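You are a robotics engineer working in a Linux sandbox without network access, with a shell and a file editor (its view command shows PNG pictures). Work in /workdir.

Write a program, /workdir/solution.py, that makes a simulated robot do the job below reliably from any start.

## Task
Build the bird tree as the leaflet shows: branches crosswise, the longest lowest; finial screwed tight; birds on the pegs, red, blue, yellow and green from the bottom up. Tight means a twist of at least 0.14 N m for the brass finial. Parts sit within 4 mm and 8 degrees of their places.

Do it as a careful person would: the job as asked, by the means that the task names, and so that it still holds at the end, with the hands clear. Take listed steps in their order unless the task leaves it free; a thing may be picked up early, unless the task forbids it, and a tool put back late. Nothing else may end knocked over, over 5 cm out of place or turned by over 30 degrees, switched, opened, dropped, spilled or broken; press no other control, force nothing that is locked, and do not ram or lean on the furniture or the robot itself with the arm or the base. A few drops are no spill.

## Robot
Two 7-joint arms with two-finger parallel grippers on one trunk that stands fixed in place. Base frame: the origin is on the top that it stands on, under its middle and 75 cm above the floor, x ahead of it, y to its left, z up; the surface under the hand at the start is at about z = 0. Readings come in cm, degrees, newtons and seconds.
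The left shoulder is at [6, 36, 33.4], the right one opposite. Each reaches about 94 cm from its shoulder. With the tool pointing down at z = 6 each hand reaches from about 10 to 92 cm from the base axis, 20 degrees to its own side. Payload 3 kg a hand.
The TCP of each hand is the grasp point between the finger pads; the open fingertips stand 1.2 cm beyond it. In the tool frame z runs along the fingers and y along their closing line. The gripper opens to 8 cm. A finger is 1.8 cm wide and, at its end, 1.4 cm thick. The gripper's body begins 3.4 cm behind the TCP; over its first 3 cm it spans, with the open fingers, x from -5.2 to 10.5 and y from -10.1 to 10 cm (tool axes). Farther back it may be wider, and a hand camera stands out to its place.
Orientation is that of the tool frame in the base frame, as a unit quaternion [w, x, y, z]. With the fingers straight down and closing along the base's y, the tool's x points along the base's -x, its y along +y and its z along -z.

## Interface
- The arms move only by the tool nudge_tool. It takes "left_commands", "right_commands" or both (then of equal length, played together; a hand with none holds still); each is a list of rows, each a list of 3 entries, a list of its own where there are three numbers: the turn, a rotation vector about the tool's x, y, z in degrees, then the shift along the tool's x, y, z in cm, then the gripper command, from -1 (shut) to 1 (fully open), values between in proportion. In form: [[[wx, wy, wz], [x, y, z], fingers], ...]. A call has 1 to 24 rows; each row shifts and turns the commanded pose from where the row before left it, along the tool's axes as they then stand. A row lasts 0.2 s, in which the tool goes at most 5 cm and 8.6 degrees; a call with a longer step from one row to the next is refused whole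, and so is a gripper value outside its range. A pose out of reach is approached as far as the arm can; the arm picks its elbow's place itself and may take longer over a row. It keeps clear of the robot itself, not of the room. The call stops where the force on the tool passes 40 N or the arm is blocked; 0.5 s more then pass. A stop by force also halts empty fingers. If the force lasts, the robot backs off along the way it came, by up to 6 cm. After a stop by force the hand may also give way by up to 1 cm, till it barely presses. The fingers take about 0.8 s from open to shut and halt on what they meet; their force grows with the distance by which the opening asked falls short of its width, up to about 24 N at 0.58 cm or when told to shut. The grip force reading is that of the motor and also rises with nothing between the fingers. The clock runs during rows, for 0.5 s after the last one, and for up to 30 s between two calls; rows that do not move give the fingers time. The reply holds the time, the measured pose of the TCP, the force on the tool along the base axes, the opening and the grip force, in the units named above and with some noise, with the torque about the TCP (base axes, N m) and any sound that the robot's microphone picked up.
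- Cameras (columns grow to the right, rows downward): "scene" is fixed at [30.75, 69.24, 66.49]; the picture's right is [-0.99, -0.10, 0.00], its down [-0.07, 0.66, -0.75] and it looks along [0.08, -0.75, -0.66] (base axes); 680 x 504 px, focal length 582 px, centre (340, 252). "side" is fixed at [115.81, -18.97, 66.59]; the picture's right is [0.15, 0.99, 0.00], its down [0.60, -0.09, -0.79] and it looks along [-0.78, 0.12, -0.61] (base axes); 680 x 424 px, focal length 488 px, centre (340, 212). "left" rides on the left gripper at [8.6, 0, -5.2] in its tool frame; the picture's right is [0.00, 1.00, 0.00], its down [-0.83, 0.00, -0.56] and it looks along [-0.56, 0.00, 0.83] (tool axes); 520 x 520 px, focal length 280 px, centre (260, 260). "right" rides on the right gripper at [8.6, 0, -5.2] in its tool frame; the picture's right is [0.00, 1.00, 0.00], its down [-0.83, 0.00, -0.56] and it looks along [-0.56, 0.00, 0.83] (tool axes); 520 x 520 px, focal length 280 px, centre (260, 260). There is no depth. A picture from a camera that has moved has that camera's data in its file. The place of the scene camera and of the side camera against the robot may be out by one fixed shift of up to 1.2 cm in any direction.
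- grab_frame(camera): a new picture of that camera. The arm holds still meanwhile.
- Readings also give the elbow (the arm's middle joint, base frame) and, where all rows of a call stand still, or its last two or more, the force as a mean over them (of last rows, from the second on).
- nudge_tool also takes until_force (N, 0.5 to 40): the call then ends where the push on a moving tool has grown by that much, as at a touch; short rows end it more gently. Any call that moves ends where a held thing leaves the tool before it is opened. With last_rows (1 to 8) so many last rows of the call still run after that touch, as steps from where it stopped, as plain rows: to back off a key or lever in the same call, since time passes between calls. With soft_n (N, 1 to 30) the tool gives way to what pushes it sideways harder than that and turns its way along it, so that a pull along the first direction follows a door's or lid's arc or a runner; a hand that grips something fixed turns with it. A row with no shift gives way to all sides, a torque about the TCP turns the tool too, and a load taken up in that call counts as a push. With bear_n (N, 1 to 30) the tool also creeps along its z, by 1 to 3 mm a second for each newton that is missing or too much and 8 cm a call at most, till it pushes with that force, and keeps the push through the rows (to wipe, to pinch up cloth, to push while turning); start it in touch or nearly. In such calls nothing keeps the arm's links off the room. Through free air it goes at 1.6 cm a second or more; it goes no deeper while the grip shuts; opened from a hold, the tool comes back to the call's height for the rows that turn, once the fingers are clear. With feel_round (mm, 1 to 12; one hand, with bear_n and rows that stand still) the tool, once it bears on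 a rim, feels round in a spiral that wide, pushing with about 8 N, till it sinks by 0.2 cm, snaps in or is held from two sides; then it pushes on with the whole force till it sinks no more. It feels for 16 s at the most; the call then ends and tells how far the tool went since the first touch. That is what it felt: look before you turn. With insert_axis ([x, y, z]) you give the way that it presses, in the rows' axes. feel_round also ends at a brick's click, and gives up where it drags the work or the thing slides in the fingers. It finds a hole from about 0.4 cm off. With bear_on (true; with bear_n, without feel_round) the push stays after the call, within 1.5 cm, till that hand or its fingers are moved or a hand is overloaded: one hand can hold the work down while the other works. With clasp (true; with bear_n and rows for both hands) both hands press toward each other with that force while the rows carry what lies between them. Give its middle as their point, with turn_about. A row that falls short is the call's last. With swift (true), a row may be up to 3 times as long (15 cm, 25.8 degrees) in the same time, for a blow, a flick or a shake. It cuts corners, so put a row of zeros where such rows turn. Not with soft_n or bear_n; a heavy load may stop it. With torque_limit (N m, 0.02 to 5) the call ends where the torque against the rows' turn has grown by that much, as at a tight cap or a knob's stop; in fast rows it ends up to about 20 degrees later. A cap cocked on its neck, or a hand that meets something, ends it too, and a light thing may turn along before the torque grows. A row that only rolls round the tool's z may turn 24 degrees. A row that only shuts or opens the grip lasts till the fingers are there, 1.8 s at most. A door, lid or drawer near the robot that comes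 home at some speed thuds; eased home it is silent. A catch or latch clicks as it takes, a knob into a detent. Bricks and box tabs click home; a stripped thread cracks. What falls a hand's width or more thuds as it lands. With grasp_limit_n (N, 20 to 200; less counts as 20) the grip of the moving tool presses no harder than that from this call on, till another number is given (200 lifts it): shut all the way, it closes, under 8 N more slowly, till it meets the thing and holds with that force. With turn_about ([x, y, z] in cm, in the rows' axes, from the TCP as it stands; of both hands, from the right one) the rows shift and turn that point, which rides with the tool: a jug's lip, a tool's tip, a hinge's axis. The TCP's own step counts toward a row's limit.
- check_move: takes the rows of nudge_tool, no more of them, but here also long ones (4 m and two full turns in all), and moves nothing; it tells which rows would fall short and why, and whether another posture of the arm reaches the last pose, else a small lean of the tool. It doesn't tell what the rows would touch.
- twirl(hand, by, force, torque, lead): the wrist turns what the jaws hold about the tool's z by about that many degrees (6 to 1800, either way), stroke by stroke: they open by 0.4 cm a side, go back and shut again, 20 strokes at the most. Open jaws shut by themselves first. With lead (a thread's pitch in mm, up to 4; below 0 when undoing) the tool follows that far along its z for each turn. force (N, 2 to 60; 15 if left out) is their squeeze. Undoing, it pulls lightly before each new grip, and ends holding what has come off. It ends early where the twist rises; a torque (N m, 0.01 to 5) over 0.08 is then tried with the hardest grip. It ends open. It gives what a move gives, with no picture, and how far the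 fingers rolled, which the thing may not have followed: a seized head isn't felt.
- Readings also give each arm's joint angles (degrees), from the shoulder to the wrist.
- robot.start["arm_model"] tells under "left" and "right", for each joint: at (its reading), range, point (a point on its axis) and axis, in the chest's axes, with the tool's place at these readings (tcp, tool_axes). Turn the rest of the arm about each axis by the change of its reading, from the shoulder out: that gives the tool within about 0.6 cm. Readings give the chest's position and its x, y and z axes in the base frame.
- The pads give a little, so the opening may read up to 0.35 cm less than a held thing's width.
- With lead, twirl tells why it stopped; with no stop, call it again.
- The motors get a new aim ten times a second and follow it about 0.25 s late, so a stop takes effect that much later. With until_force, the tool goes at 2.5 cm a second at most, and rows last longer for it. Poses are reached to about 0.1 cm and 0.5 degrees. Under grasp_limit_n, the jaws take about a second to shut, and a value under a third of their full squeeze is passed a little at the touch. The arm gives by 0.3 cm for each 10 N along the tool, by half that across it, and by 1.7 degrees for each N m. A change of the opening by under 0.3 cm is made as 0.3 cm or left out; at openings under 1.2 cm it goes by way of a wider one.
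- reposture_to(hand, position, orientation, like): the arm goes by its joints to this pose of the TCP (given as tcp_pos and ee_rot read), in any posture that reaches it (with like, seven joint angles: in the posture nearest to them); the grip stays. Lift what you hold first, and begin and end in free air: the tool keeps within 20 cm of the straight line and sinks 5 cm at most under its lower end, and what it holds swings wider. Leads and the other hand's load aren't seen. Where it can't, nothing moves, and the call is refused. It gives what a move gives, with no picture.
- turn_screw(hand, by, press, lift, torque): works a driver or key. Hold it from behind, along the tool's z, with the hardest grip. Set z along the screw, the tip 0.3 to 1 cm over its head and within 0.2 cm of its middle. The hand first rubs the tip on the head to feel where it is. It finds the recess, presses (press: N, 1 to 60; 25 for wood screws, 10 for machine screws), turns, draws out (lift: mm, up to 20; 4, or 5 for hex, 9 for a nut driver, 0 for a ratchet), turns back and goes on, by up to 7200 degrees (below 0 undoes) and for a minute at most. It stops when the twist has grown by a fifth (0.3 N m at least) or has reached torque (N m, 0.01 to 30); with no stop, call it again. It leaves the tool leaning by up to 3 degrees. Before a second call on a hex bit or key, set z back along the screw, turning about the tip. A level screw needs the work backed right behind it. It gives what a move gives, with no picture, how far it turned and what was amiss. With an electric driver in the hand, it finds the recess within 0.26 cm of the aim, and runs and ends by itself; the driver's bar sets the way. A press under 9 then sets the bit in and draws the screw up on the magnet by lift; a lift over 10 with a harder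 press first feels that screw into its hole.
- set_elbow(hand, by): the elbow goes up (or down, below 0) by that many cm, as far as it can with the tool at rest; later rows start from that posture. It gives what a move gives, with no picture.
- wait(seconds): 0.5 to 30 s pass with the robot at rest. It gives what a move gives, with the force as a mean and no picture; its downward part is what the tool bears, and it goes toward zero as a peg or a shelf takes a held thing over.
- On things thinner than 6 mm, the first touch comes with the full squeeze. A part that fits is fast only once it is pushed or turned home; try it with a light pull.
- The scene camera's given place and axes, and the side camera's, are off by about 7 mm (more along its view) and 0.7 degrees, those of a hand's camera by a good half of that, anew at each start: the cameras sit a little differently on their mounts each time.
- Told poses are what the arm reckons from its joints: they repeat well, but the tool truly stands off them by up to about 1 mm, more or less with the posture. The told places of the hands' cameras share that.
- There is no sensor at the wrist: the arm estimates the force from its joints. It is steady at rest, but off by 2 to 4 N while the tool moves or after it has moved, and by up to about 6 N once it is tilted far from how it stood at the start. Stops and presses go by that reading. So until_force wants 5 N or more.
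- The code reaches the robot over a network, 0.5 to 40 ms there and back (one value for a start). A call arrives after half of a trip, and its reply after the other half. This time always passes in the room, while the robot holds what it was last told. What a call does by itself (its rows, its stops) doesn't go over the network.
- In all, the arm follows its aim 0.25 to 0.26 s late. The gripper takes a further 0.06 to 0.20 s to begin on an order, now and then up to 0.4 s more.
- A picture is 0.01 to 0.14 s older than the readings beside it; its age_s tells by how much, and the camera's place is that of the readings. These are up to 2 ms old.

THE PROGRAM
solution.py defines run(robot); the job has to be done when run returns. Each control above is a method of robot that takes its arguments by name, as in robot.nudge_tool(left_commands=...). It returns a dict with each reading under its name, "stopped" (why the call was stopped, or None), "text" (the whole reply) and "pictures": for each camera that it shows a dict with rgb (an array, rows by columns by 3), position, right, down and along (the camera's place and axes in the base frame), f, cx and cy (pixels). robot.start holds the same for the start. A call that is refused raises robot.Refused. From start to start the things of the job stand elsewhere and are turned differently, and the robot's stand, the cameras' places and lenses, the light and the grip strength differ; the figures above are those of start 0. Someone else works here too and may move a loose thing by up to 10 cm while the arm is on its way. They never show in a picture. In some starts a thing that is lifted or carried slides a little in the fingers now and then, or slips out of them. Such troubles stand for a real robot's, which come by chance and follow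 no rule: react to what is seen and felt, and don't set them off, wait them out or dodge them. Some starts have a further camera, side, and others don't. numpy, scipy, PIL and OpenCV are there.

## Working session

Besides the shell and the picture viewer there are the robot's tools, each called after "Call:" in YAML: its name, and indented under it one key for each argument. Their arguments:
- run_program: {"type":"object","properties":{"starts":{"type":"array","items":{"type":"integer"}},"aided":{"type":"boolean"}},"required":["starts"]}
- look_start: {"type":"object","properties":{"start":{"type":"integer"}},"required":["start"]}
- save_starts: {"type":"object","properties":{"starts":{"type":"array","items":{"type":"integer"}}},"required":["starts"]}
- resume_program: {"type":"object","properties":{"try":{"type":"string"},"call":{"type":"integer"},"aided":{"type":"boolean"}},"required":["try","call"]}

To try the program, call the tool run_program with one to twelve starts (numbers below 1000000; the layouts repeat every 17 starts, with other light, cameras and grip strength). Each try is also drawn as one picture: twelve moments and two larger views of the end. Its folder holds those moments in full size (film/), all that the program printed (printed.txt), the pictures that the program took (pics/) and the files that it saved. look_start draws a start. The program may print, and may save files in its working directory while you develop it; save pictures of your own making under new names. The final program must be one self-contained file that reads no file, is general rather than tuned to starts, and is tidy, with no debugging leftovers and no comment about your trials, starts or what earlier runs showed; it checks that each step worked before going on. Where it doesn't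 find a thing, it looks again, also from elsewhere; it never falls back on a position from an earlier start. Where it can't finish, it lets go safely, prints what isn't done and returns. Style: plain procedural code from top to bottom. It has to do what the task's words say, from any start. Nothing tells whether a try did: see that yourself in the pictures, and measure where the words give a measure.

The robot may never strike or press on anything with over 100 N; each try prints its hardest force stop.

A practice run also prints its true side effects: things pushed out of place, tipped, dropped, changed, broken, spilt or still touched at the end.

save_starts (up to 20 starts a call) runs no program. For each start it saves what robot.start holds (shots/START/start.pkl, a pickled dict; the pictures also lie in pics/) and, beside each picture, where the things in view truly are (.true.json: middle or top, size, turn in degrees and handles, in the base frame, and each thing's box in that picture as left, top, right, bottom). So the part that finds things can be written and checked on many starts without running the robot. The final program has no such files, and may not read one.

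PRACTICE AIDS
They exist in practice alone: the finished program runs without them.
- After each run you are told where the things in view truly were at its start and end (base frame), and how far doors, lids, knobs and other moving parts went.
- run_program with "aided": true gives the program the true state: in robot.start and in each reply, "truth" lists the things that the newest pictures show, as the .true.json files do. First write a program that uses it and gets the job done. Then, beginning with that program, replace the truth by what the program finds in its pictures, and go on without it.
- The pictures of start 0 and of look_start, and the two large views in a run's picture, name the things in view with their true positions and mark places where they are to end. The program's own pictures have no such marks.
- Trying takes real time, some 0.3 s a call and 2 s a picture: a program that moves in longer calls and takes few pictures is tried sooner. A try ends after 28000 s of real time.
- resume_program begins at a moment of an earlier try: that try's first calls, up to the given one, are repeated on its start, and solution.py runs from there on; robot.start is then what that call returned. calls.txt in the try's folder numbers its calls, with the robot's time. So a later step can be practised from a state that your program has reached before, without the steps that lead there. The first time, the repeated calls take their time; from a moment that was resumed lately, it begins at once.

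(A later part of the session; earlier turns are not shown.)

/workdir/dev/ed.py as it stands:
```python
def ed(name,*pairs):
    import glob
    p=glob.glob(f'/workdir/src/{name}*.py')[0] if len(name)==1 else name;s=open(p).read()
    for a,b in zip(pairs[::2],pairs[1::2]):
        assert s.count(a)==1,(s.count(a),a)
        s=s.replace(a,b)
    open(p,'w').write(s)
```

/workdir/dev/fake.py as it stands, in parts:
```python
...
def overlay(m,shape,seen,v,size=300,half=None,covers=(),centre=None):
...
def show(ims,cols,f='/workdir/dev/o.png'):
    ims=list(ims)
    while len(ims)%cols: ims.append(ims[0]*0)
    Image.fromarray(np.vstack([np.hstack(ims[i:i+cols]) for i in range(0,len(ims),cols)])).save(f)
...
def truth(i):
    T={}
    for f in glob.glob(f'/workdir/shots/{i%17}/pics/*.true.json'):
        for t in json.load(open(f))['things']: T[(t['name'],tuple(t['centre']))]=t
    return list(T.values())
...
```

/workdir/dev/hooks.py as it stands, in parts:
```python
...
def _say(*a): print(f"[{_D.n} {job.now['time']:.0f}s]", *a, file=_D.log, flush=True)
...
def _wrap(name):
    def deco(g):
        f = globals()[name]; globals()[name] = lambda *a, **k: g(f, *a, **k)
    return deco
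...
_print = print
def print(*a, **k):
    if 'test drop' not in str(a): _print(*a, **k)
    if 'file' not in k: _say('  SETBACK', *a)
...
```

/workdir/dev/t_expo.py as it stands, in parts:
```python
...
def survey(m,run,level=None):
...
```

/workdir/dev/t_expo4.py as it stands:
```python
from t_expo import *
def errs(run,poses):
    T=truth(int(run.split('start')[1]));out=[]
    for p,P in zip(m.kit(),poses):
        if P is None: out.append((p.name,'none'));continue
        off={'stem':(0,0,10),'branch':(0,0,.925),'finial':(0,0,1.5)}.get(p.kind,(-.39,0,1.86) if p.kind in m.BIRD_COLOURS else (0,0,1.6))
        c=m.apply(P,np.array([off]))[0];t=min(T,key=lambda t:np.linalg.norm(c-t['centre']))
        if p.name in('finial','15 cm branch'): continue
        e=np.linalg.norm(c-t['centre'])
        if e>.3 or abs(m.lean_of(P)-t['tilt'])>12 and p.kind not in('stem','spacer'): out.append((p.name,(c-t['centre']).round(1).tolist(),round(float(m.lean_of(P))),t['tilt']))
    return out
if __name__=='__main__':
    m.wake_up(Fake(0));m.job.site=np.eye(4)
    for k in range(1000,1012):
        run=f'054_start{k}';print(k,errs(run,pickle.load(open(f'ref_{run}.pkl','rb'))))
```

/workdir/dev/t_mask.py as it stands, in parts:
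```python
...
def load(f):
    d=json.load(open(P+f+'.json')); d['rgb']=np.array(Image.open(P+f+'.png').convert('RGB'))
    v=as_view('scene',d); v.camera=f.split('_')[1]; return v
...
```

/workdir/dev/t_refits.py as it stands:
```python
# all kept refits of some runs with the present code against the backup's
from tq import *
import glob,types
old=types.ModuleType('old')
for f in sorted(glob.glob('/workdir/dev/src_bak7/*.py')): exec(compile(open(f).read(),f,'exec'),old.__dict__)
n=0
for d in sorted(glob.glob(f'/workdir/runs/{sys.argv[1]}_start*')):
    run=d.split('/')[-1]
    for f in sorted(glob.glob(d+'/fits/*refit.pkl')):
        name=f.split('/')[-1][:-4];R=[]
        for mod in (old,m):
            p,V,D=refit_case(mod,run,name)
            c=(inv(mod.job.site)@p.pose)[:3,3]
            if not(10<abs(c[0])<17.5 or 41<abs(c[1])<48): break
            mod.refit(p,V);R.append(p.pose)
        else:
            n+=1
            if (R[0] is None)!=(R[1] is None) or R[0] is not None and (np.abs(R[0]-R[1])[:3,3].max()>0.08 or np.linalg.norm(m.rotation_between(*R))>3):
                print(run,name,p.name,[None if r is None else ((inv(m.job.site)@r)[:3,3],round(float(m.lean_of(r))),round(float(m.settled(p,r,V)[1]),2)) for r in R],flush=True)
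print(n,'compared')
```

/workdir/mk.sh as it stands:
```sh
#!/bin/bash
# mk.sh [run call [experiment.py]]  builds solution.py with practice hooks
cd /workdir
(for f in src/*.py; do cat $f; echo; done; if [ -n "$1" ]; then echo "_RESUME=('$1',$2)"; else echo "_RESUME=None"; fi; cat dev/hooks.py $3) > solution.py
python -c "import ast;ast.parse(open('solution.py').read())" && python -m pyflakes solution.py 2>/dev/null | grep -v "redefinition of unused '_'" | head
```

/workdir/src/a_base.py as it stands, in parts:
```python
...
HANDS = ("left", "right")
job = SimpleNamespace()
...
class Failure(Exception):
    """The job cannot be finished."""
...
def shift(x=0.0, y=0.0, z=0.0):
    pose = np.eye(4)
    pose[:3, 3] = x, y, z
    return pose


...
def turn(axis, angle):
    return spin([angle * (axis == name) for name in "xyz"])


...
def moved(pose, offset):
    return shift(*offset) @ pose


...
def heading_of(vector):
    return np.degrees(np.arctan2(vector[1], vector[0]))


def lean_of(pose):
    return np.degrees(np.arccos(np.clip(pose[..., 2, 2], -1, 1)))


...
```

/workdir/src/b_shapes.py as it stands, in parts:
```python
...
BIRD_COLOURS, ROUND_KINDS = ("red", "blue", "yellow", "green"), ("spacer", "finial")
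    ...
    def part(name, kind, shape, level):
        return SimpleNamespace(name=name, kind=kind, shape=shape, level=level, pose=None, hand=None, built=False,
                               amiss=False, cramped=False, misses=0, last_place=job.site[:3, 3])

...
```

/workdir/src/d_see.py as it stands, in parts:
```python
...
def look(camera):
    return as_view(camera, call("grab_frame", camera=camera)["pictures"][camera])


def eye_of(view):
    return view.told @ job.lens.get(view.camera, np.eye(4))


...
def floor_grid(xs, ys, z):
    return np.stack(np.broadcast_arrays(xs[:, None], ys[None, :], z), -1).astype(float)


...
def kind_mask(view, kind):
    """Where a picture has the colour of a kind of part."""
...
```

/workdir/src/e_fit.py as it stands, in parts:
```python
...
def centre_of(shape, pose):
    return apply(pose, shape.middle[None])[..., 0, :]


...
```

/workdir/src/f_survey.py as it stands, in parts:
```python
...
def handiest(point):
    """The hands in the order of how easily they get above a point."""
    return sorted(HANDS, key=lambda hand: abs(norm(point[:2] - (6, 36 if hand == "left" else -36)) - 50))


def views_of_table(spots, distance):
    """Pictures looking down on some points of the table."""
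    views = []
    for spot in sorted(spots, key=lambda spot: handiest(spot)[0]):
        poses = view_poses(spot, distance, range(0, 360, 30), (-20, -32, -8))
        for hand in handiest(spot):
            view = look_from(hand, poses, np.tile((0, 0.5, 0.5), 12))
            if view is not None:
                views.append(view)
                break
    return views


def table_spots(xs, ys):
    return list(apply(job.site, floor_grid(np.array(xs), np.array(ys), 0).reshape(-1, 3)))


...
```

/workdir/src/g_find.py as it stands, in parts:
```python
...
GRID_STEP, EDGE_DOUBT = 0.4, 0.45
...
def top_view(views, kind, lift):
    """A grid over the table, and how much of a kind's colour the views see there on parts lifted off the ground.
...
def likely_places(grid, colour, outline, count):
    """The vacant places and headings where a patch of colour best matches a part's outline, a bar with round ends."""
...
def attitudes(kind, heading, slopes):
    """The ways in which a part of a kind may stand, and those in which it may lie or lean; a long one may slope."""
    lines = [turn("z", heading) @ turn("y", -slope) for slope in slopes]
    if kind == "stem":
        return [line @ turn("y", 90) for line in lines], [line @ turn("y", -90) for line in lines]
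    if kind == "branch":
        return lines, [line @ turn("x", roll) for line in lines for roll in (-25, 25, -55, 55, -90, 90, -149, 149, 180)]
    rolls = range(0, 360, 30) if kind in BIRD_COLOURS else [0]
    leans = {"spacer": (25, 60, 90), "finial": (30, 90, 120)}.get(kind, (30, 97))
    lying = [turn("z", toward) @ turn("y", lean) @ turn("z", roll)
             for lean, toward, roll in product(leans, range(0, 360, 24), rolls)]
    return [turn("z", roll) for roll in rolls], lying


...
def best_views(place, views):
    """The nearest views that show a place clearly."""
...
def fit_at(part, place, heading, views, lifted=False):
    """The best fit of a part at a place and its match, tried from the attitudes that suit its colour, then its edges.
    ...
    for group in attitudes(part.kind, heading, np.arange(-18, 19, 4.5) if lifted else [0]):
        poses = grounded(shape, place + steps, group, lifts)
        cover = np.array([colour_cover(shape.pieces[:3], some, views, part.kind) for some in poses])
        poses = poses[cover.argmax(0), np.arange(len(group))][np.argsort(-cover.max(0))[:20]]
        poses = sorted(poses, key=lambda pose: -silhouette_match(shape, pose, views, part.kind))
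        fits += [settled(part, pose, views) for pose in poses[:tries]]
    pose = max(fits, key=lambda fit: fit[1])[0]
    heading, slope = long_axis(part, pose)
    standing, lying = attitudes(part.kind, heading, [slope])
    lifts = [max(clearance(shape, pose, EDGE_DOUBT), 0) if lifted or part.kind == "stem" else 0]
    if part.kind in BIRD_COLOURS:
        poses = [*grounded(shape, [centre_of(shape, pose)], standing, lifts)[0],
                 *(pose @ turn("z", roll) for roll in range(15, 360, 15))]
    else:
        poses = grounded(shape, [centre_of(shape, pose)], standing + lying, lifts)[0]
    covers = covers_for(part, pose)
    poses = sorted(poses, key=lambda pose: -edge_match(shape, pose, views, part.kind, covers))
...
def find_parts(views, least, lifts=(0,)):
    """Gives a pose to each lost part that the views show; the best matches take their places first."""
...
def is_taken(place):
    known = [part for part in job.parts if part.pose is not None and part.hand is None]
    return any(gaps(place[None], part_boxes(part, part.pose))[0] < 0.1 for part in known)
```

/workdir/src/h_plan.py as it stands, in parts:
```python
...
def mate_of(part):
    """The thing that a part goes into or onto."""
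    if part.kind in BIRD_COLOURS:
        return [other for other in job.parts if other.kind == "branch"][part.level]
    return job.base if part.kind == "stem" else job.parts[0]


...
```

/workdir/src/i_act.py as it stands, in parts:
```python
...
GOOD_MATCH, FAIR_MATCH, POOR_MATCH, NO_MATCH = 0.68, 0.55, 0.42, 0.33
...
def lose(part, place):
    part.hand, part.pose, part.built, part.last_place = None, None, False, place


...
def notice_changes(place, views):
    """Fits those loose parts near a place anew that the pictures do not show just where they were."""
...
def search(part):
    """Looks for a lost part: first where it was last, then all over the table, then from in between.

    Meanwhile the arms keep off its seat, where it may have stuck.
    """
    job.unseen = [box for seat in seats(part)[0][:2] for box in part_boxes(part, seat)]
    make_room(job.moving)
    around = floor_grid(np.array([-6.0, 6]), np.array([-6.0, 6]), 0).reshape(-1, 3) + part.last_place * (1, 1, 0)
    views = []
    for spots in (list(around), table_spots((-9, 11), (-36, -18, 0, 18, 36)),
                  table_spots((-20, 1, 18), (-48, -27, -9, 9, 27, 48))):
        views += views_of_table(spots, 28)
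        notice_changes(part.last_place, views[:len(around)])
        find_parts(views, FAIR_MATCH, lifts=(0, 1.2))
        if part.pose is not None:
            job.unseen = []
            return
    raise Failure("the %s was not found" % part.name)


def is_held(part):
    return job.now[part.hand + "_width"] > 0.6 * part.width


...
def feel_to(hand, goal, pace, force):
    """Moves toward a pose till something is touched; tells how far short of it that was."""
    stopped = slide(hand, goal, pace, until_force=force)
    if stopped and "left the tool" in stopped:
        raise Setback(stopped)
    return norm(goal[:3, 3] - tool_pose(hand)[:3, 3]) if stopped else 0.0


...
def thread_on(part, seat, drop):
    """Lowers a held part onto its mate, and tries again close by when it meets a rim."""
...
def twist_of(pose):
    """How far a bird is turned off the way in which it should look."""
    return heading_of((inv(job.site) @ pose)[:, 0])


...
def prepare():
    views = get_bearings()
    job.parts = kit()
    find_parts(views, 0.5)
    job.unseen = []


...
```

```bash
cd /workdir/dev; PYTHONPATH=. python - <<'E'
from ed import ed
ed('f','''def views_of_table(spots, distance):
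    """Pictures looking down on some points of the table."""''','''def views_of_table(spots, distance, hands=None):
    """Pictures looking down on some points of the table, by the handiest hand unless some are named."""''',
'''        for hand in handiest(spot):''','''        for hand in hands or handiest(spot):''')
ed('i','''    """Looks for a lost part: first where it was last, then all over the table, then from in between.

    Meanwhile the arms keep off its seat, where it may have stuck.
''','''    """Looks for a lost part: first where it was last, then all over the table, then from in between.

    Last, either hand looks closely at the likeliest places. The arms keep off its seat, where it may have stuck.
''','''    around = floor_grid(np.array([-6.0, 6]), np.array([-6.0, 6]), 0).reshape(-1, 3) + part.last_place * (1, 1, 0)
    views = []
    for spots in (list(around), table_spots((-9, 11), (-36, -18, 0, 18, 36)),
                  table_spots((-20, 1, 18), (-48, -27, -9, 9, 27, 48))):
        views += views_of_table(spots, 28)
        notice_changes(part.last_place, views[:len(around)])
        find_parts(views, FAIR_MATCH, lifts=(0, 1.2))
        if part.pose is not None:
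            job.unseen = []
            return
    raise Failure("the %s was not found" % part.name)
''','''    last_place, around, views = part.last_place * (1, 1, 0), np.array(list(product((-6, 6), (-6, 6), [0]))), []
    for spots in (last_place + around, table_spots((-9, 11), (-36, -18, 0, 18, 36)),
                  table_spots((-20, 1, 18), (-48, -27, -9, 9, 27, 48))):
        if part.pose is None:
            views += views_of_table(spots, 28)
            notice_changes(last_place, views[:len(around)])
            find_parts(views, FAIR_MATCH, lifts=(0, 1.2))
    patches = [place for place, _ in likely_places(*top_view(views, part.kind, 0), part.shape.outline, 2)]
    for place, hand in product(patches + [last_place], HANDS):
        if part.pose is None:
            find_parts(views_of_table(place + around / 3, 18, [hand]), FAIR_MATCH, lifts=(0, 1.2))
    if part.pose is None:
        raise Failure("the %s was not found" % part.name)
    job.unseen = []
''','''    find_parts(views, 0.5)
''','''    for least in (FAIR_MATCH + 0.05, FAIR_MATCH - 0.05):
        find_parts(views, least)
''')
ed('g','''    """The ways in which a part of a kind may stand, and those in which it may lie or lean; a long one may slope."""''',
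'''    """Groups of ways in which a part of a kind may rest: standing, then leaning or lying; a long one may slope."""''',
'''    lying = [turn("z", toward) @ turn("y", lean) @ turn("z", roll)
             for lean, toward, roll in product(leans, range(0, 360, 24), rolls)]
    return [turn("z", roll) for roll in rolls], lying
''','''    ways = list(product(range(0, 360, 24), rolls))
    tipped = [[turn("z", toward) @ turn("y", lean) @ turn("z", roll) for toward, roll in ways] for lean in leans]
    return [turn("z", roll) for roll in rolls], *(tipped if kind in BIRD_COLOURS else [sum(tipped, [])])
''','''    standing, lying = attitudes(part.kind, heading, [slope])''','''    standing, lying = attitudes(part.kind, heading, [slope])[:2]''')
E
grep -n "attitudes(" ../src/*.py; cat > t_expo5.py <<'E'
from t_expo4 import *
for k in sys.argv[2:]:
    run=f'054_start{k}'
    for level in eval(sys.argv[1]):
        table,close,gain,q=survey(m,run,level);t=time.time()
        for least in (.6,.5): m.find_parts(table+close,least)
        print(k,level,round(time.time()-t),errs(run,[p.pose for p in m.job.parts]),m.centre_of(m.job.parts[9].shape,m.job.parts[9].pose),flush=True)
E
export OMP_NUM_THREADS=1; time (python t_expo5.py "[None,170]" 100{0,1,2,3,4,5} > a.txt 2>&1 & python t_expo5.py "[None,170]" 10{06,07,08,09,10,11} > b.txt 2>&1; wait); cat a.txt b.txt
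```

```text
../src/g_find.py:80:def attitudes(kind, heading, slopes):
../src/g_find.py:192:    for group in attitudes(part.kind, heading, np.arange(-18, 19, 4.5) if lifted else [0]):
../src/g_find.py:200:    standing, lying = attitudes(part.kind, heading, [slope])[:2]
1000 None 35 [] [65.28 -1.77  2.4 ]
1000 170 34 [] [65.28 -1.77  2.4 ]
1001 None 36 [] [53.49  4.15  2.4 ]
1001 170 37 [] [53.49  4.15  2.4 ]
1002 None 33 [] [46.64  2.8   2.4 ]
1002 170 35 [('stem', [-0.1, -0.9, 0.1], 90, 90), ('second red bird', [0.1, 0.5, 0.4], 29, 93)] [46.63  2.8   2.4 ]
1003 None 36 [] [39.12 24.1   1.2 ]
1003 170 38 [] [39.12 24.09  1.2 ]
1004 None 37 [('spacer 4', [0.1, -0.0, 0.3], 82, 90)] [ 64.48 -14.01   2.4 ]
1004 170 49 [('spacer 4', 'none')] [ 64.48 -14.     2.4 ]
1005 None 32 [('second red bird', [-0.1, -0.1, 0.3], 94, 93), ('second blue bird', [-0.0, -0.1, 0.4], 93, 93)] [67.72 -8.82  1.2 ]
1005 170 32 [('second red bird', [-0.1, -0.1, 0.3], 93, 93), ('second blue bird', [-0.0, -0.1, 0.4], 93, 93)] [67.72 -8.82  1.2 ]
1006 None 38 [] [64.2   3.73  2.4 ]
1006 170 44 [] [64.21  3.72  2.4 ]
1007 None 40 [] [67.43 -1.35  1.23]
1007 170 56 [('spacer 4', 'none'), ('second yellow bird', [0.3, 0.9, -0.0], 19, 0)] [67.43 -1.35  1.23]
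1008 None 36 [] [70.16  6.99  1.2 ]
1008 170 40 [] [70.16  6.99  1.2 ]
1009 None 37 [('spacer 4', [-0.1, 0.0, 0.3], 0, 0), ('second blue bird', [-0.0, -0.0, 0.4], 0, 0)] [68.63  5.8   1.2 ]
1009 170 36 [('spacer 4', [-0.1, 0.0, 0.3], 0, 0)] [68.61  5.78  1.46]
1010 None 33 [('spacer 3', [0.1, 0.1, -0.3], 0, 0)] [35.81 -0.29  1.22]
1010 170 31 [('spacer 4', [0.2, 0.1, -0.4], 0, 0)] [35.83 -0.29  1.22]
1011 None 33 [] [ 61.53 -11.42   2.4 ]
1011 170 32 [] [ 61.52 -11.42   2.4 ]
real	8m35.242s
user	16m22.929s
sys	0m10.948s
```

```bash
cd /workdir/dev; PYTHONPATH=. python - <<'E'
from ed import ed
ed('g','''    standing, lying = attitudes(part.kind, heading, [slope])[:2]''','''    standing, *tipped = attitudes(part.kind, heading, [slope])''',
'''standing + lying, lifts)[0]''','''sum(tipped, standing), lifts)[0]''')
E
cat > t_expo6.py <<'E'
from t_expo4 import *
ims=[];tops=[]
for k in (1004,1007):
    run=f'054_start{k}'
    table,close,gain,q=survey(m,run,170);V=table+close
    m.find_parts(V,.6)
    p=[p for p in m.job.parts if p.name=='spacer 4'][0]
    t=[t for t in truth(k) if 'spacer' in t['name'] and not m.is_taken(np.array(t['centre']))][0];print(t['centre'],t['tilt'])
    grid,col=m.top_view(V,'spacer',0);tops.append(col)
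    print([pl[:2].round(1).tolist() for pl,_ in m.likely_places(grid,col,p.shape.outline,14)])
    c=np.array(t['centre']);P,q=m.fit_at(p,c,0,V);print(q,m.centre_of(p.shape,P),m.lean_of(P))
    for v in (m.best_views(c,V)*2)[:3]:
        ims.append(overlay(m,p.shape,inv(m.eye_of(v))@P,v,200,half=4))
        w=types.SimpleNamespace(**vars(v));w.rgb=np.where(m.kind_mask(v,'spacer')[...,None],np.float32([200,0,0]),v.rgb);ims.append(overlay(m,p.shape,inv(m.eye_of(v))@P,w,200,half=4))
show(ims,6)
a=np.array(Image.open('o.png'));b=cv2.resize((np.hstack(tops)*255).clip(0,255).astype(np.uint8),(1200,312))
Image.fromarray(np.vstack([a,np.dstack([b]*3)])).save('o.png')
E
OMP_NUM_THREADS=1 python t_expo6.py
```

```text
[68.6, 2.6, 1.4] 90
[[74.0, -15.7], [74.0, -20.5], [74.0, -22.9], [74.0, -18.1], [74.0, -30.5], [74.0, -12.5], [74.0, -32.9], [74.0, -28.1], [74.0, -25.3], [74.0, -10.1], [74.0, -40.9], [74.0, -2.5], [74.0, -7.7], [74.0, -44.9]]
0.5661464326570786 [68.51  2.62  1.52] 88.53214279227473
[68.1, 11.3, 1.6] 0
[[39.7, -48.3], [39.7, -45.9], [74.1, -16.3], [74.1, -31.9], [74.1, -13.9], [39.7, -43.5], [74.1, -18.7], [74.1, -23.9], [40.1, -41.1], [39.7, -50.7], [74.1, -21.1], [74.1, -27.1], [68.1, 11.3], [29.7, -49.9]]
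0.7277643184843984 [68.09 11.43  1.6 ] 0.0
```

View /workdir/dev/o.png

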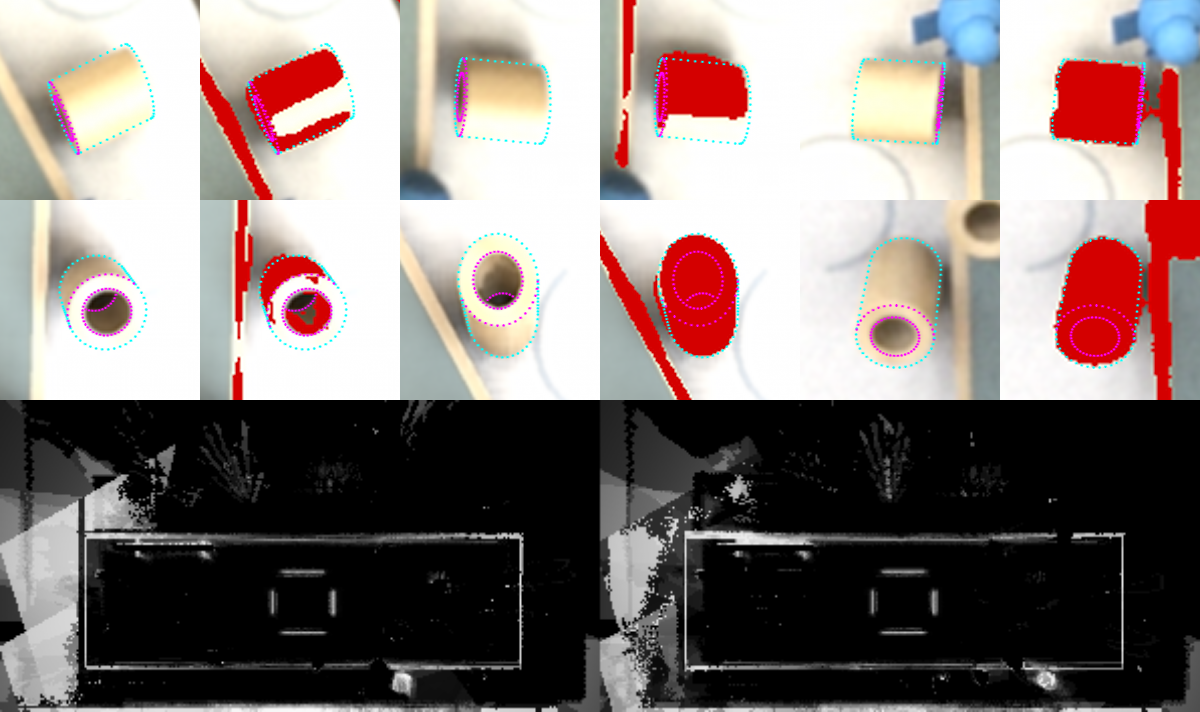

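```bash
cd /workdir/dev; cp ../src/g_find.py g_prev.py; PYTHONPATH=. python - <<'E'
from ed import ed
ed('g','''np.arange(-40, 22, GRID_STEP)''','''np.arange(-40, 26, GRID_STEP)''',
'''    headings = np.arange(0, 180, 4) if half else [0]
''','''    headings = np.arange(0, 180, 4 if half else 90)
''','''    match, best = np.max(matches, 0), np.argmax(matches, 0)
''','''    match, best = np.max(matches, 0) if half else np.min(matches, 0), np.argmax(matches, 0)
''')
E
cat > t_expo7.py <<'E'
from t_expo4 import *
new=(m.top_view,m.likely_places);exec(open('g_prev.py').read(),m.__dict__);old=(m.top_view,m.likely_places)
for k in sys.argv[1:]:
    run=f'054_start{k}';ref=pickle.load(open(f'ref_{run}.pkl','rb'))
    if k=='1007': ref[7]=m.shift(68.1,11.3,0)
    for level in (None,170):
        table,close,gain,q=survey(m,run,level);out=[]
        for p,P in zip(m.job.parts,ref): p.pose=P
        for p,P in zip(m.job.parts,ref):
            p.pose=None;c=m.centre_of(p.shape,P);r=[]
            for tv,lp in (old,new):
                L=lp(*tv(table,p.kind,0),p.shape.outline,30)
                r.append(next((i for i,(pl,_) in enumerate(L) if np.linalg.norm((pl-c)[:2])<(2.5 if p.shape.outline[0] else 1)),99))
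            if any(r): out.append((p.name,*r))
            p.pose=P
        print(k,level,out,flush=True)
E
export OMP_NUM_THREADS=1; time (python t_expo7.py 100{0,1,2,3,4,5} > a.txt 2>&1 & python t_expo7.py 10{06,07,08,09,10,11} > b.txt 2>&1; wait); cat a.txt b.txt
```

```text
1000 None []
1000 170 []
1001 None []
1001 170 [('spacer 2', 4, 0)]
1002 None []
1002 170 []
1003 None []
1003 170 []
1004 None []
1004 170 []
1005 None []
1005 170 []
1006 None [('spacer 4', 1, 1)]
1006 170 [('spacer 4', 4, 1)]
1007 None [('spacer 2', 1, 0), ('spacer 3', 3, 0), ('spacer 4', 7, 0)]
1007 170 [('spacer 2', 2, 0), ('spacer 3', 3, 0), ('spacer 4', 8, 1)]
1008 None []
1008 170 []
1009 None []
1009 170 []
1010 None []
1010 170 []
1011 None []
1011 170 []
real	2m8.631s
user	3m55.354s
sys	0m10.785s
```

```bash
cd /workdir/dev; sed -e 's/src_bak7/src_bak10/' -e '/if not(10</d' t_refits.py > t_refits2.py; export OMP_NUM_THREADS=1; ls -d ../runs/05[12]_* | wc -l; ls ../runs/05[12]_*/fits/*refit.pkl | wc -l; time (timeout 560 python t_refits2.py 051 > a.txt 2>&1 & timeout 560 python t_refits2.py 052 > b.txt 2>&1; wait); cat a.txt b.txt
```

```text
24
0
0 compared
0 comparedls: cannot access '../runs/05[12]_*/fits/*refit.pkl': No such file or directory

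real	0m0.936s
user	0m1.160s
sys	0m0.127s
```

```bash
cd /workdir; python - <<'E'
from PIL import Image, ImageDraw
import glob
im=Image.new('RGB',(1600,1200))
for k,d in enumerate(sorted(glob.glob('runs/054_*'))):
    f=sorted(glob.glob(d+'/film/*.png'))[-1]; a=Image.open(f).convert('RGB'); w,h=a.size
    c=a.crop((int(w*.27),int(h*.22),int(w*.27+h*.55),int(h*.77))).resize((400,400),Image.LANCZOS)
    ImageDraw.Draw(c).text((5,5),d[-4:],fill=(255,255,0)); im.paste(c,(400*(k%4),400*(k//4)))
im.save('dev/o.png'); print(a.size)
E
```

```text
(640, 400)
```

View /workdir/dev/o.png

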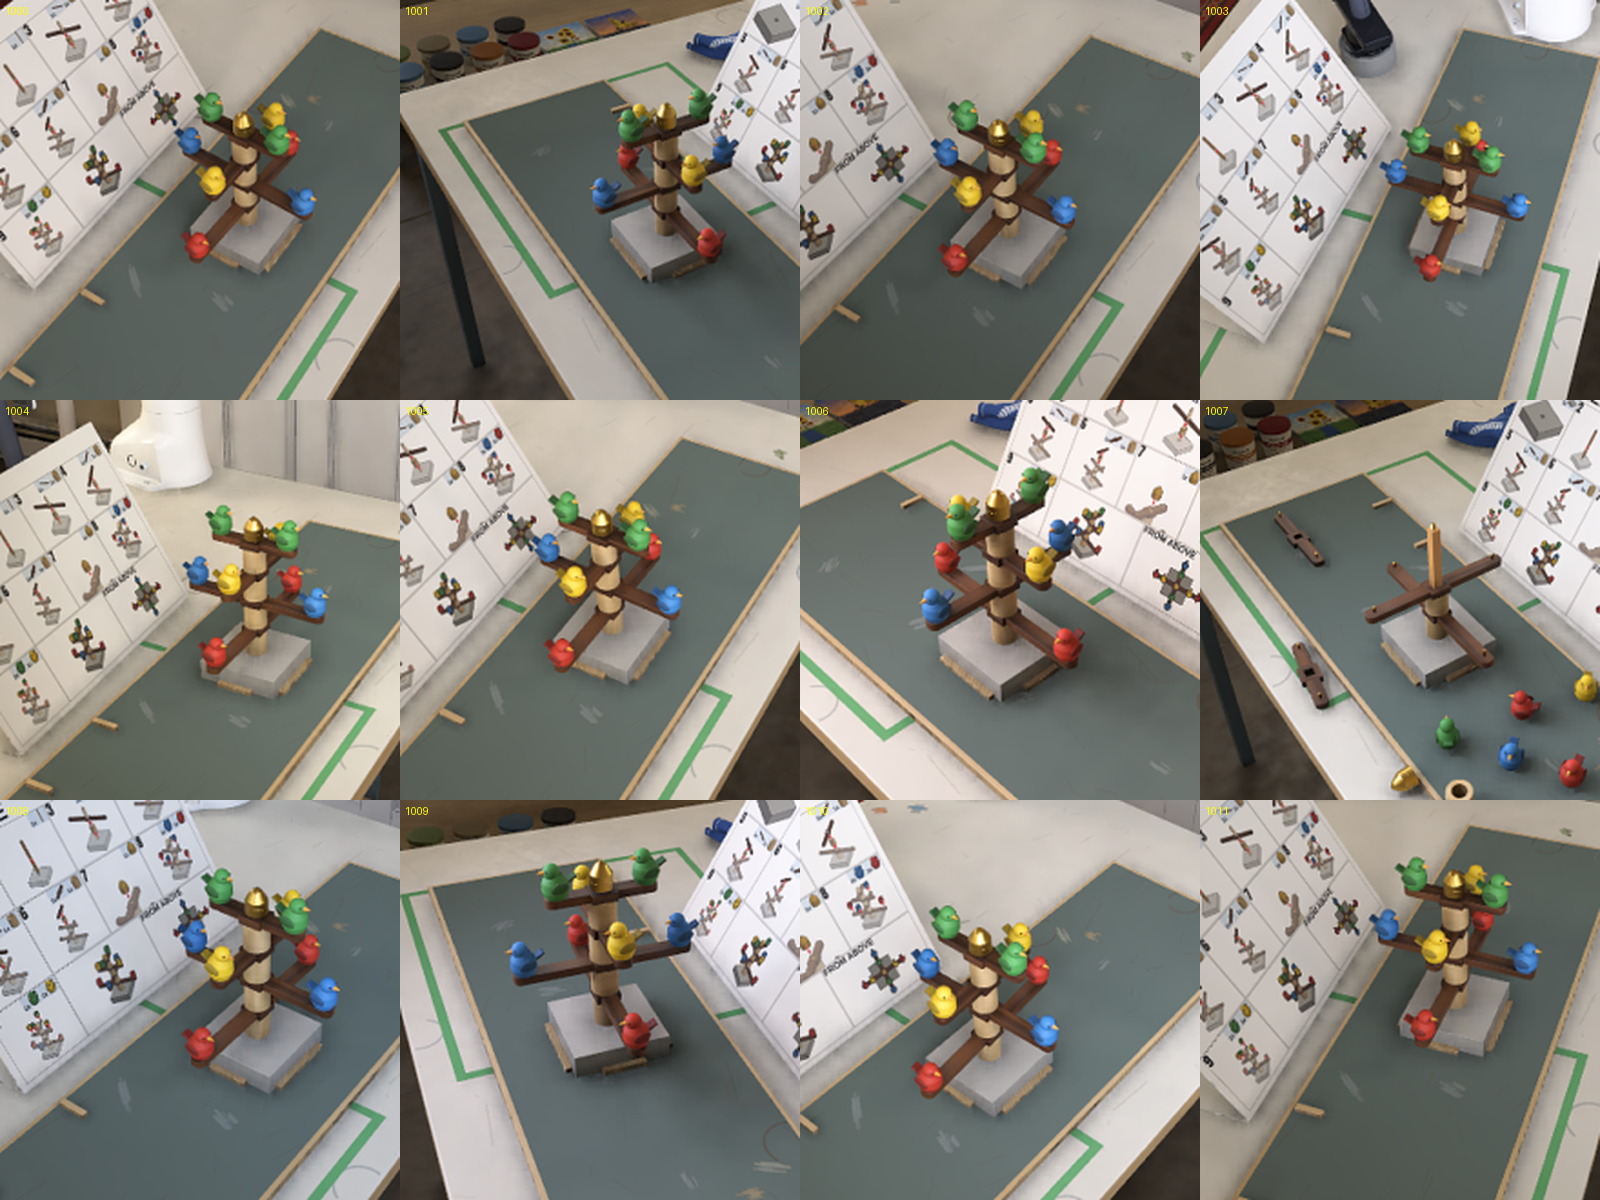

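```bash
cd /workdir; grep -n "def mate_of" -B3 -A75 src/h_plan.py; sed -n 1,14p src/b_shapes.py; grep -n "def slide" -A32 src/c_arm.py; grep -n "def branch_shape" -A18 src/b_shapes.py; ls runs/052_start164
```

```text
5-DRAG = 1.0  # Tightening the finial turns the branches back by this much.
6-
7-
8:def mate_of(part):
9-    """The thing that a part goes into or onto."""
10-    if part.kind in BIRD_COLOURS:
11-        return [other for other in job.parts if other.kind == "branch"][part.level]
12-    return job.base if part.kind == "stem" else job.parts[0]
13-
14-
15-def seats(part):
16-    """The poses in which a part is in its place, and how far above them it begins to go on."""
17-    mate, quarters = mate_of(part).pose, [turn("z", angle) for angle in range(0, 360, 90)]
18-    if part.kind == "stem":
19-        return mate @ shift(z=STEM_FOOT) @ np.array(quarters), BASE_TOP - STEM_FOOT
20-    forward = turn("z", heading_of(job.site[:, 0]) - heading_of(mate[:, 0]))
21-    if part.kind in BIRD_COLOURS:
22-        pegs = [mate @ peg @ forward for peg in mate_of(part).shape.pegs]
23-        perched = [other.pose for other in job.parts if other.kind == part.kind and other.built and other is not part]
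24-        return np.array([peg for peg in pegs if all(norm((peg - pose)[:3, 3]) > 4 for pose in perched)]), PEG_HEIGHT
25-    height = BASE_TOP - STEM_FOOT + part.level * (SPACER_HEIGHT + BRANCH_THICKNESS)
26-    turns = [turn("z", angle) for angle in range(0, 360, 15)]
27-    if part.kind == "finial":
28-        height = STEM_WOOD
29-    elif part.kind == "branch":
30-        height += SPACER_HEIGHT
31-        turns = [forward @ turn("z", DRAG) @ about for about in quarters[1 - part.level % 2::2]]
32-    else:
33-        turns = turns[::2] + [about @ shift(z=SPACER_HEIGHT) @ turn("x", 180) for about in turns[::2]]
34-    return mate @ shift(z=height) @ np.array(turns), STEM_LENGTH - height
35-
36-
37-# ---------------------------------------------------------------- choosing a grasp
38-
39-def stem_grasps():
40-    """Each grasp is: how the part turns as the jaws close, the tool's pose on it then, its width there and a cost."""
41-    heights, pitches = (1.5, 4, 7, 10, 13, 16, 18), range(-120, -50, 10)
42-    for roll, z, side, pitch, back in product(range(-14, 15, 7), heights, range(0, 360, 90), pitches, (0.2, 0.5, 0.8)):
43-        yield (turn("z", roll), shift(z=z) @ pointing(side, pitch) @ shift(z=-back), 1.18,
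44-               abs(roll) / 25 + abs(z - 10) / 10 + abs(pitch + 70) / 60 + back + SHALLOW * (abs(z - 10) > 4))
45-
46-
47-def branch_grasps(shape):
48-    """By the hub or across an arm, from above or below; over an arm's faces when it lies on its side; or by a peg."""
49-    spots = [side * x for x in (3.2, 4.5, 6.5, 8.5) for side in (-1, 1) if x < shape.outline[0]]
50-    holds = [(shift(x, 0, z), 1.8 if x else 2.8, abs(x) / 4 + z - 1.4 + SHALLOW * (abs(x) > 7))
51-             for x in [0, *spots] for z in (1.4, 1.7)]
52-    holds += [(shift(z=BRANCH_THICKNESS) @ turn("x", 180) @ hold, width, cost + SHALLOW) for hold, width, cost in holds]
53-    holds += [(shift(x, 0, 0.5) @ turn("x", side) @ shift(z=z), 1.0, abs(x) / 4 + z + 1 + SHALLOW * (abs(x) > 4))
54-              for x, side in product(spots, (-90, 90))
55-              for z in ((0, 0.6, 1.2) if abs(x) < shape.outline[0] - 1.8 else [1.55])]
56-    for roll, (hold, width, cost), side, pitch in product((0, -9, 9, -18, 18), holds, (0, 180), range(-50, 40, 10)):
57-        yield shift(z=0.5) @ turn("x", roll) @ shift(z=-0.5), hold @ pointing(side, pitch), width, cost + abs(roll) / 22
58-    for peg, side in product(shape.pegs, range(45, 405, 45)):
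59-        yield np.eye(4), peg @ shift(z=1.55) @ pointing(side), 0.36, SHALLOW + 2 * abs(np.cos(np.radians(side)))
60-
61-
62-def round_grasps(width, holds, step):
63-    """Across the axis, at some heights on it and with the tool drawn back by some way."""
64-    for (z, back), side, pitch in product(holds, np.arange(0, 360, step), np.arange(-180, 180, 7.5)):
65-        yield (np.eye(4), shift(z=z) @ pointing(side, pitch) @ shift(z=-back), width,
66-               back / 2 + abs(z - holds[0][0]) / 3 + SHALLOW * (back > 1))
67-
68-
69-def end_grasps(length):
70-    """From end to end, for a part that lies against something."""
71-    for side, flip, pitch, back in product(range(0, 360, 15), (0, 180), (-30, 0, 20), (0.1, 0.6)):
72-        across = shift(z=length / 2) @ turn("z", side) @ turn("x", 90)
73-        yield np.eye(4), across @ pointing(flip, pitch) @ shift(z=-back), length, SHALLOW + 0.5
74-
75-
76-def bird_grasps(shape):
77-    """By the body where the fingers miss the tail, from tail to breast, or by the head."""
78-    body = list(round_grasps(2.75, [(1.1, 0.35), (1.1, 0.7), (1.4, 0.45), (0.65, 0.1), (1.1, 1.15), (0.65, 1.15)], 7.5))
79-    tail = clustered(skin(shape.boxes[2], 0.2))
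80-    gap = least_gap(inv(np.array([grasp[1] for grasp in body])), tail, finger_boxes(2.75))
81-    yield from (grasp for grasp, room in zip(body, gap) if room > 0.08)
82-    offs, pitches = np.arange(-22.5, 23, 7.5), np.arange(-135, 136, 7.5)
83-    for off, flip, pitch, back in product(offs, (90, 270), pitches, (0, 0.4, 0.8)):
# ---------------------------------------------------------------- the shapes of the kit

BOARD_TOP, BOARD_HALF = 1.2, (13.5, 44.0)
BASE_TOP, BASE_HALF, STEM_FOOT = 4.0, 5.5, 1.8
STEM_WOOD, STEM_LENGTH = 19.2, 20.0
SPACER_HEIGHT, BRANCH_THICKNESS, PEG_HEIGHT = 3.2, 1.0, 0.85
BRANCH_LENGTHS = (23.0, 20.0, 15.0, 12.0)
BIRD_COLOURS, ROUND_KINDS = ("red", "blue", "yellow", "green"), ("spacer", "finial")


def lathe(profile, frame=np.eye(4), sides=20):
    """The corners of a turned piece, given as (radius, height) pairs."""
    angles = (np.arange(sides) + 0.5) * 2 * np.pi / sides
    return apply(frame, np.array([(r * np.cos(a), r * np.sin(a), z) for r, z in profile for a in angles]))
203:def slide(hand, goal, pace=4.0, **options):
204-    """Moves the tool straight to a pose, by at most pace cm a row; tells why it stopped early, if so."""
205-    tool = job.aim[hand]
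206-    way, twist = goal[:3, 3] - tool[:3, 3], rotation_between(tool, goal)
207-    count = int(max(1, np.ceil(norm(way) / pace), np.ceil(norm(twist) / 7)))
208-    rows = []
209-    for _ in range(count):
210-        rows.append([(twist / count).tolist(), (way @ tool[:3, :3] / count).tolist(), job.grip[hand]])
211-        tool = tool @ spin(twist / count)
212-    rows.append([[0, 0, 0], [0, 0, 0], job.grip[hand]])
213-    for first in range(0, count, 24):
214-        reply = call("nudge_tool", **{hand + "_commands": rows[first:first + 24]}, **options)
215-        job.aim[hand] = tool_pose(hand)
216-        if reply["stopped"]:
217-            return reply["stopped"]
218-        if "out of reach" in reply["text"]:
219-            raise Setback("the %s arm fell short" % hand)
220-    job.aim[hand] = goal
221-    return None
222-
223-
224-def set_opening(hand, opening):
225-    job.grip[hand] = float(np.clip(opening / 4 - 1, -1, 1))
226-    call("nudge_tool", **{hand + "_commands": [[[0, 0, 0], [0, 0, 0], job.grip[hand]]]})
227-    return job.now[hand + "_width"]
228-
229-
230-def leg_is_free(hand, start, end, cloud, boxes, margin):
231-    """Whether the straight way between two postures keeps a margin; it may begin and end closer to things."""
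232-    tools = arm_axes(hand, np.linspace(start, end, 9))[2]
233-    length = norm(np.diff(apply(tools, cloud[1]), axis=0), axis=2).max(1).sum()
234-    count = int(length / 1.5) + 3
235-    centres, tools = arm_balls(hand, np.linspace(start, end, count))
86:def branch_shape(length):
87-    """Its frame is under the hub, x along it."""
88-    half, top = length / 2, BRANCH_THICKNESS
89-    corners = [shift(x * (half - 0.6), y * 0.3) for x, y in product((-1, 1), repeat=2)]
90-    pegs = [shift(side * (half - 1.1), 0, top) for side in (-1, 1)]
91-    pieces = [np.vstack([lathe([(0.59, 0.02), (0.59, top - 0.02)], corner, 16) for corner in corners]),
92-              brick((-1.39, -1.39, 0.02), (1.39, 1.39, top - 0.02))]
93-    pieces += [lathe([(0.18, 0), (0.18, PEG_HEIGHT - 0.15), (0.08, PEG_HEIGHT)], peg, 12) for peg in pegs]
94-    boxes = [block((-half, -0.9, 0), (half, 0.9, top)), block((-1.4, -1.4, 0), (1.4, 1.4, top))]
95-    boxes += [block((-0.25, -0.25, 0), (0.25, 0.25, PEG_HEIGHT), peg) for peg in pegs]
96-    return make_shape(pieces, [(square(0.65, top), 1), (square(0.65, 0), -1)], [2, 3], middle=np.array([0, 0, 0.5]),
97-                      outline=(half - 0.9, 0.95), boxes=boxes, pegs=pegs)
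98-
99-
100-def finial_shape():
101-    return make_shape([lathe([(1.21, 0), (1.21, 1.58), (0.62, 2.54), (0.02, 3.03)], sides=24)],
102-                      middle=np.array([0, 0, 1.2]), outline=(0, 1.25),
103-                      boxes=[block((-1.25, -1.25, -0.2), (1.25, 1.25, 3.0), rounding=0.9)])
104-
ck
fits
ov
```

```bash
cd /workdir/dev; PYTHONPATH=. python - <<'E'
from ed import ed
ed('i','''def twirl(hand, by, **options):''','''def twist_of(pose):
    """How far a part is turned off the way in which the birds should look."""
    return heading_of((inv(job.site) @ pose)[:, 0])


def square_up(bird):
    """Leads a branch that has turned in its play on the stem back to its line, by the bird just put on its peg."""
    branch, tool = mate_of(bird).pose, job.aim[bird.hand]
    arm = (tool @ bird.in_hand - branch)[:3, 3]
    way = turn("z", 45 - (twist_of(branch) + 45) % 90)[:3, :3] @ arm - arm
    if norm(way) > 0.2:
        feel_to(bird.hand, moved(tool, way), 0.15, 5)


def twirl(hand, by, **options):''','''def twist_of(pose):
    """How far a bird is turned off the way in which it should look."""
    return heading_of((inv(job.site) @ pose)[:, 0])


''','','''        thread_on(part, seat, -0.3 if part.kind == "stem" else drop)
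''','''        thread_on(part, seat, -0.3 if part.kind == "stem" else drop)
        if part.kind in BIRD_COLOURS and is_held(part):
            square_up(part)
''')
E
cat >> hooks.py <<'E'
@_wrap('square_up')
def _(f, part):
    _say(f'  SQUARE {part.name} {(twist_of(mate_of(part).pose) + 45) % 90 - 45:.1f}'); return f(part)
E
cat > x_close.py <<'E'
# the close rounds of the search, with the far rounds made blind
def build():
    g = globals(); fp = g['find_parts']
    for k, skip in ((7, 4), (6, 3), (0, 4), (13, 8)):
        part = job.parts[k]; was = part.pose; n = [0]
        def blind(views, *a, **kw):
            n[0] += 1; _say('round', n[0], [(v.camera, eye_of(v)[:3, 3]) for v in views[-4:]] if n[0] > 3 else len(views))
            if n[0] > 3:
                fp(views, *a, **kw)
                _print(part.name, 'round', n[0], len(views), None if part.pose is None else (centre_of(part.shape, part.pose) - centre_of(part.shape, was)).round(2))
                if n[0] <= skip: part.pose = None
        g['find_parts'] = blind
        lose(part, centre_of(part.shape, was) + (3, 2, 0))
        try: search(part)
        except Failure as e: _print(e); part.pose = was
E
cd ..; ./mk.sh "" "" dev/x_close.py
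```

```text
(no output)
```

Call:
run_program:
  starts: [1007]

```text
start 1007: the program ran to its end; ended at 743 s after 557 calls; force stops 0; side effects: none; picture: runs/055_start1007/film.png
truly, at the start (base frame, cm): square tree stem middle [41.7, -44.0, 2.5], turned -83.0 degrees; wooden spacer middle [69.2, -9.5, 1.6], turned -99.0 degrees; perching bird middle [50.2, -1.1, 3.1], turned 39.0 degrees; perching bird middle [51.6, 9.3, 3.1], turned 115.0 degrees; perching bird middle [39.8, 15.0, 3.1], turned 39.0 degrees; wooden spacer middle [64.4, 5.1, 2.8], turned 4.0 degrees; long branch middle [52.3, -41.5, 2.2], turned 90.0 degrees; perching bird middle [55.9, 3.4, 3.1], turned 133.0 degrees; longest branch middle [47.0, -47.0, 2.2], turned 90.0 degrees; wooden spacer middle [68.1, 11.3, 1.6], turned 130.0 degrees; perching bird middle [41.9, 0.6, 3.1], turned 133.0 degrees; perching bird middle [57.9, 21.1, 3.1], turned 81.0 degrees; perching bird middle [34.2, 10.9, 1.9], turned -139.0 degrees; wooden spacer middle [49.1, 22.6, 2.8], turned 157.0 degrees; shortest branch middle [68.7, -23.0, 1.0], turned -100.0 degrees; perching bird middle [60.7, -2.6, 3.1], turned -31.0 degrees
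truly, at the end (base frame, cm): square tree stem middle [41.7, -44.0, 2.5], turned -83.0 degrees; wooden spacer middle [69.2, -9.5, 1.6], turned -99.0 degrees; perching bird middle [50.2, -1.1, 3.1], turned 39.0 degrees; perching bird middle [51.6, 9.3, 3.1], turned 115.0 degrees; perching bird middle [39.8, 15.0, 3.1], turned 39.0 degrees; wooden spacer middle [64.4, 5.1, 2.8], turned 4.0 degrees; long branch middle [52.3, -41.5, 2.2], turned 90.0 degrees; perching bird middle [55.9, 3.4, 3.1], turned 133.0 degrees; longest branch middle [47.0, -47.0, 2.2], turned 90.0 degrees; wooden spacer middle [68.1, 11.3, 1.6], turned 130.0 degrees; perching bird middle [41.9, 0.6, 3.1], turned 133.0 degrees; perching bird middle [57.9, 21.1, 3.1], turned 81.0 degrees; perching bird middle [34.2, 10.9, 1.9], turned -139.0 degrees; wooden spacer middle [49.1, 22.6, 2.8], turned 157.0 degrees; shortest branch middle [68.7, -23.0, 1.0], turned -100.0 degrees; perching bird middle [60.7, -2.6, 3.1], turned -31.0 degrees
spacer 4 round 4 4 [ 0.02  0.01 -0.  ]
spacer 4 round 5 4 [ 0.05 -0.   -0.  ]
15 cm branch round 4 1 None
15 cm branch round 5 4 [-0.03  0.03 -0.01]
stem round 4 4 [-0.02 -0.01  0.02]
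stem round 5 4 [-0.03  0.07 -0.04]
second blue bird round 4 4 [ 0.03 -0.01  0.  ]
second blue bird round 5 4 [ 0.06 -0.05  0.  ]
second blue bird round 6 0 None
second blue bird round 7 4 None
second blue bird round 8 4 [0.05 0.02 0.  ]
second blue bird round 9 4 [ 0.03 -0.06  0.  ]
Not done: stem, spacer 1, 23 cm branch, spacer 2, 20 cm branch, spacer 3, 15 cm branch, spacer 4, 12 cm branch, finial, first red bird, second red bird, first blue bird, second blue bird, first yellow bird, second yellow bird, first green bird, second green bird.
```

```bash
cd /workdir; ./mk.sh
```

```text
(no output)
```

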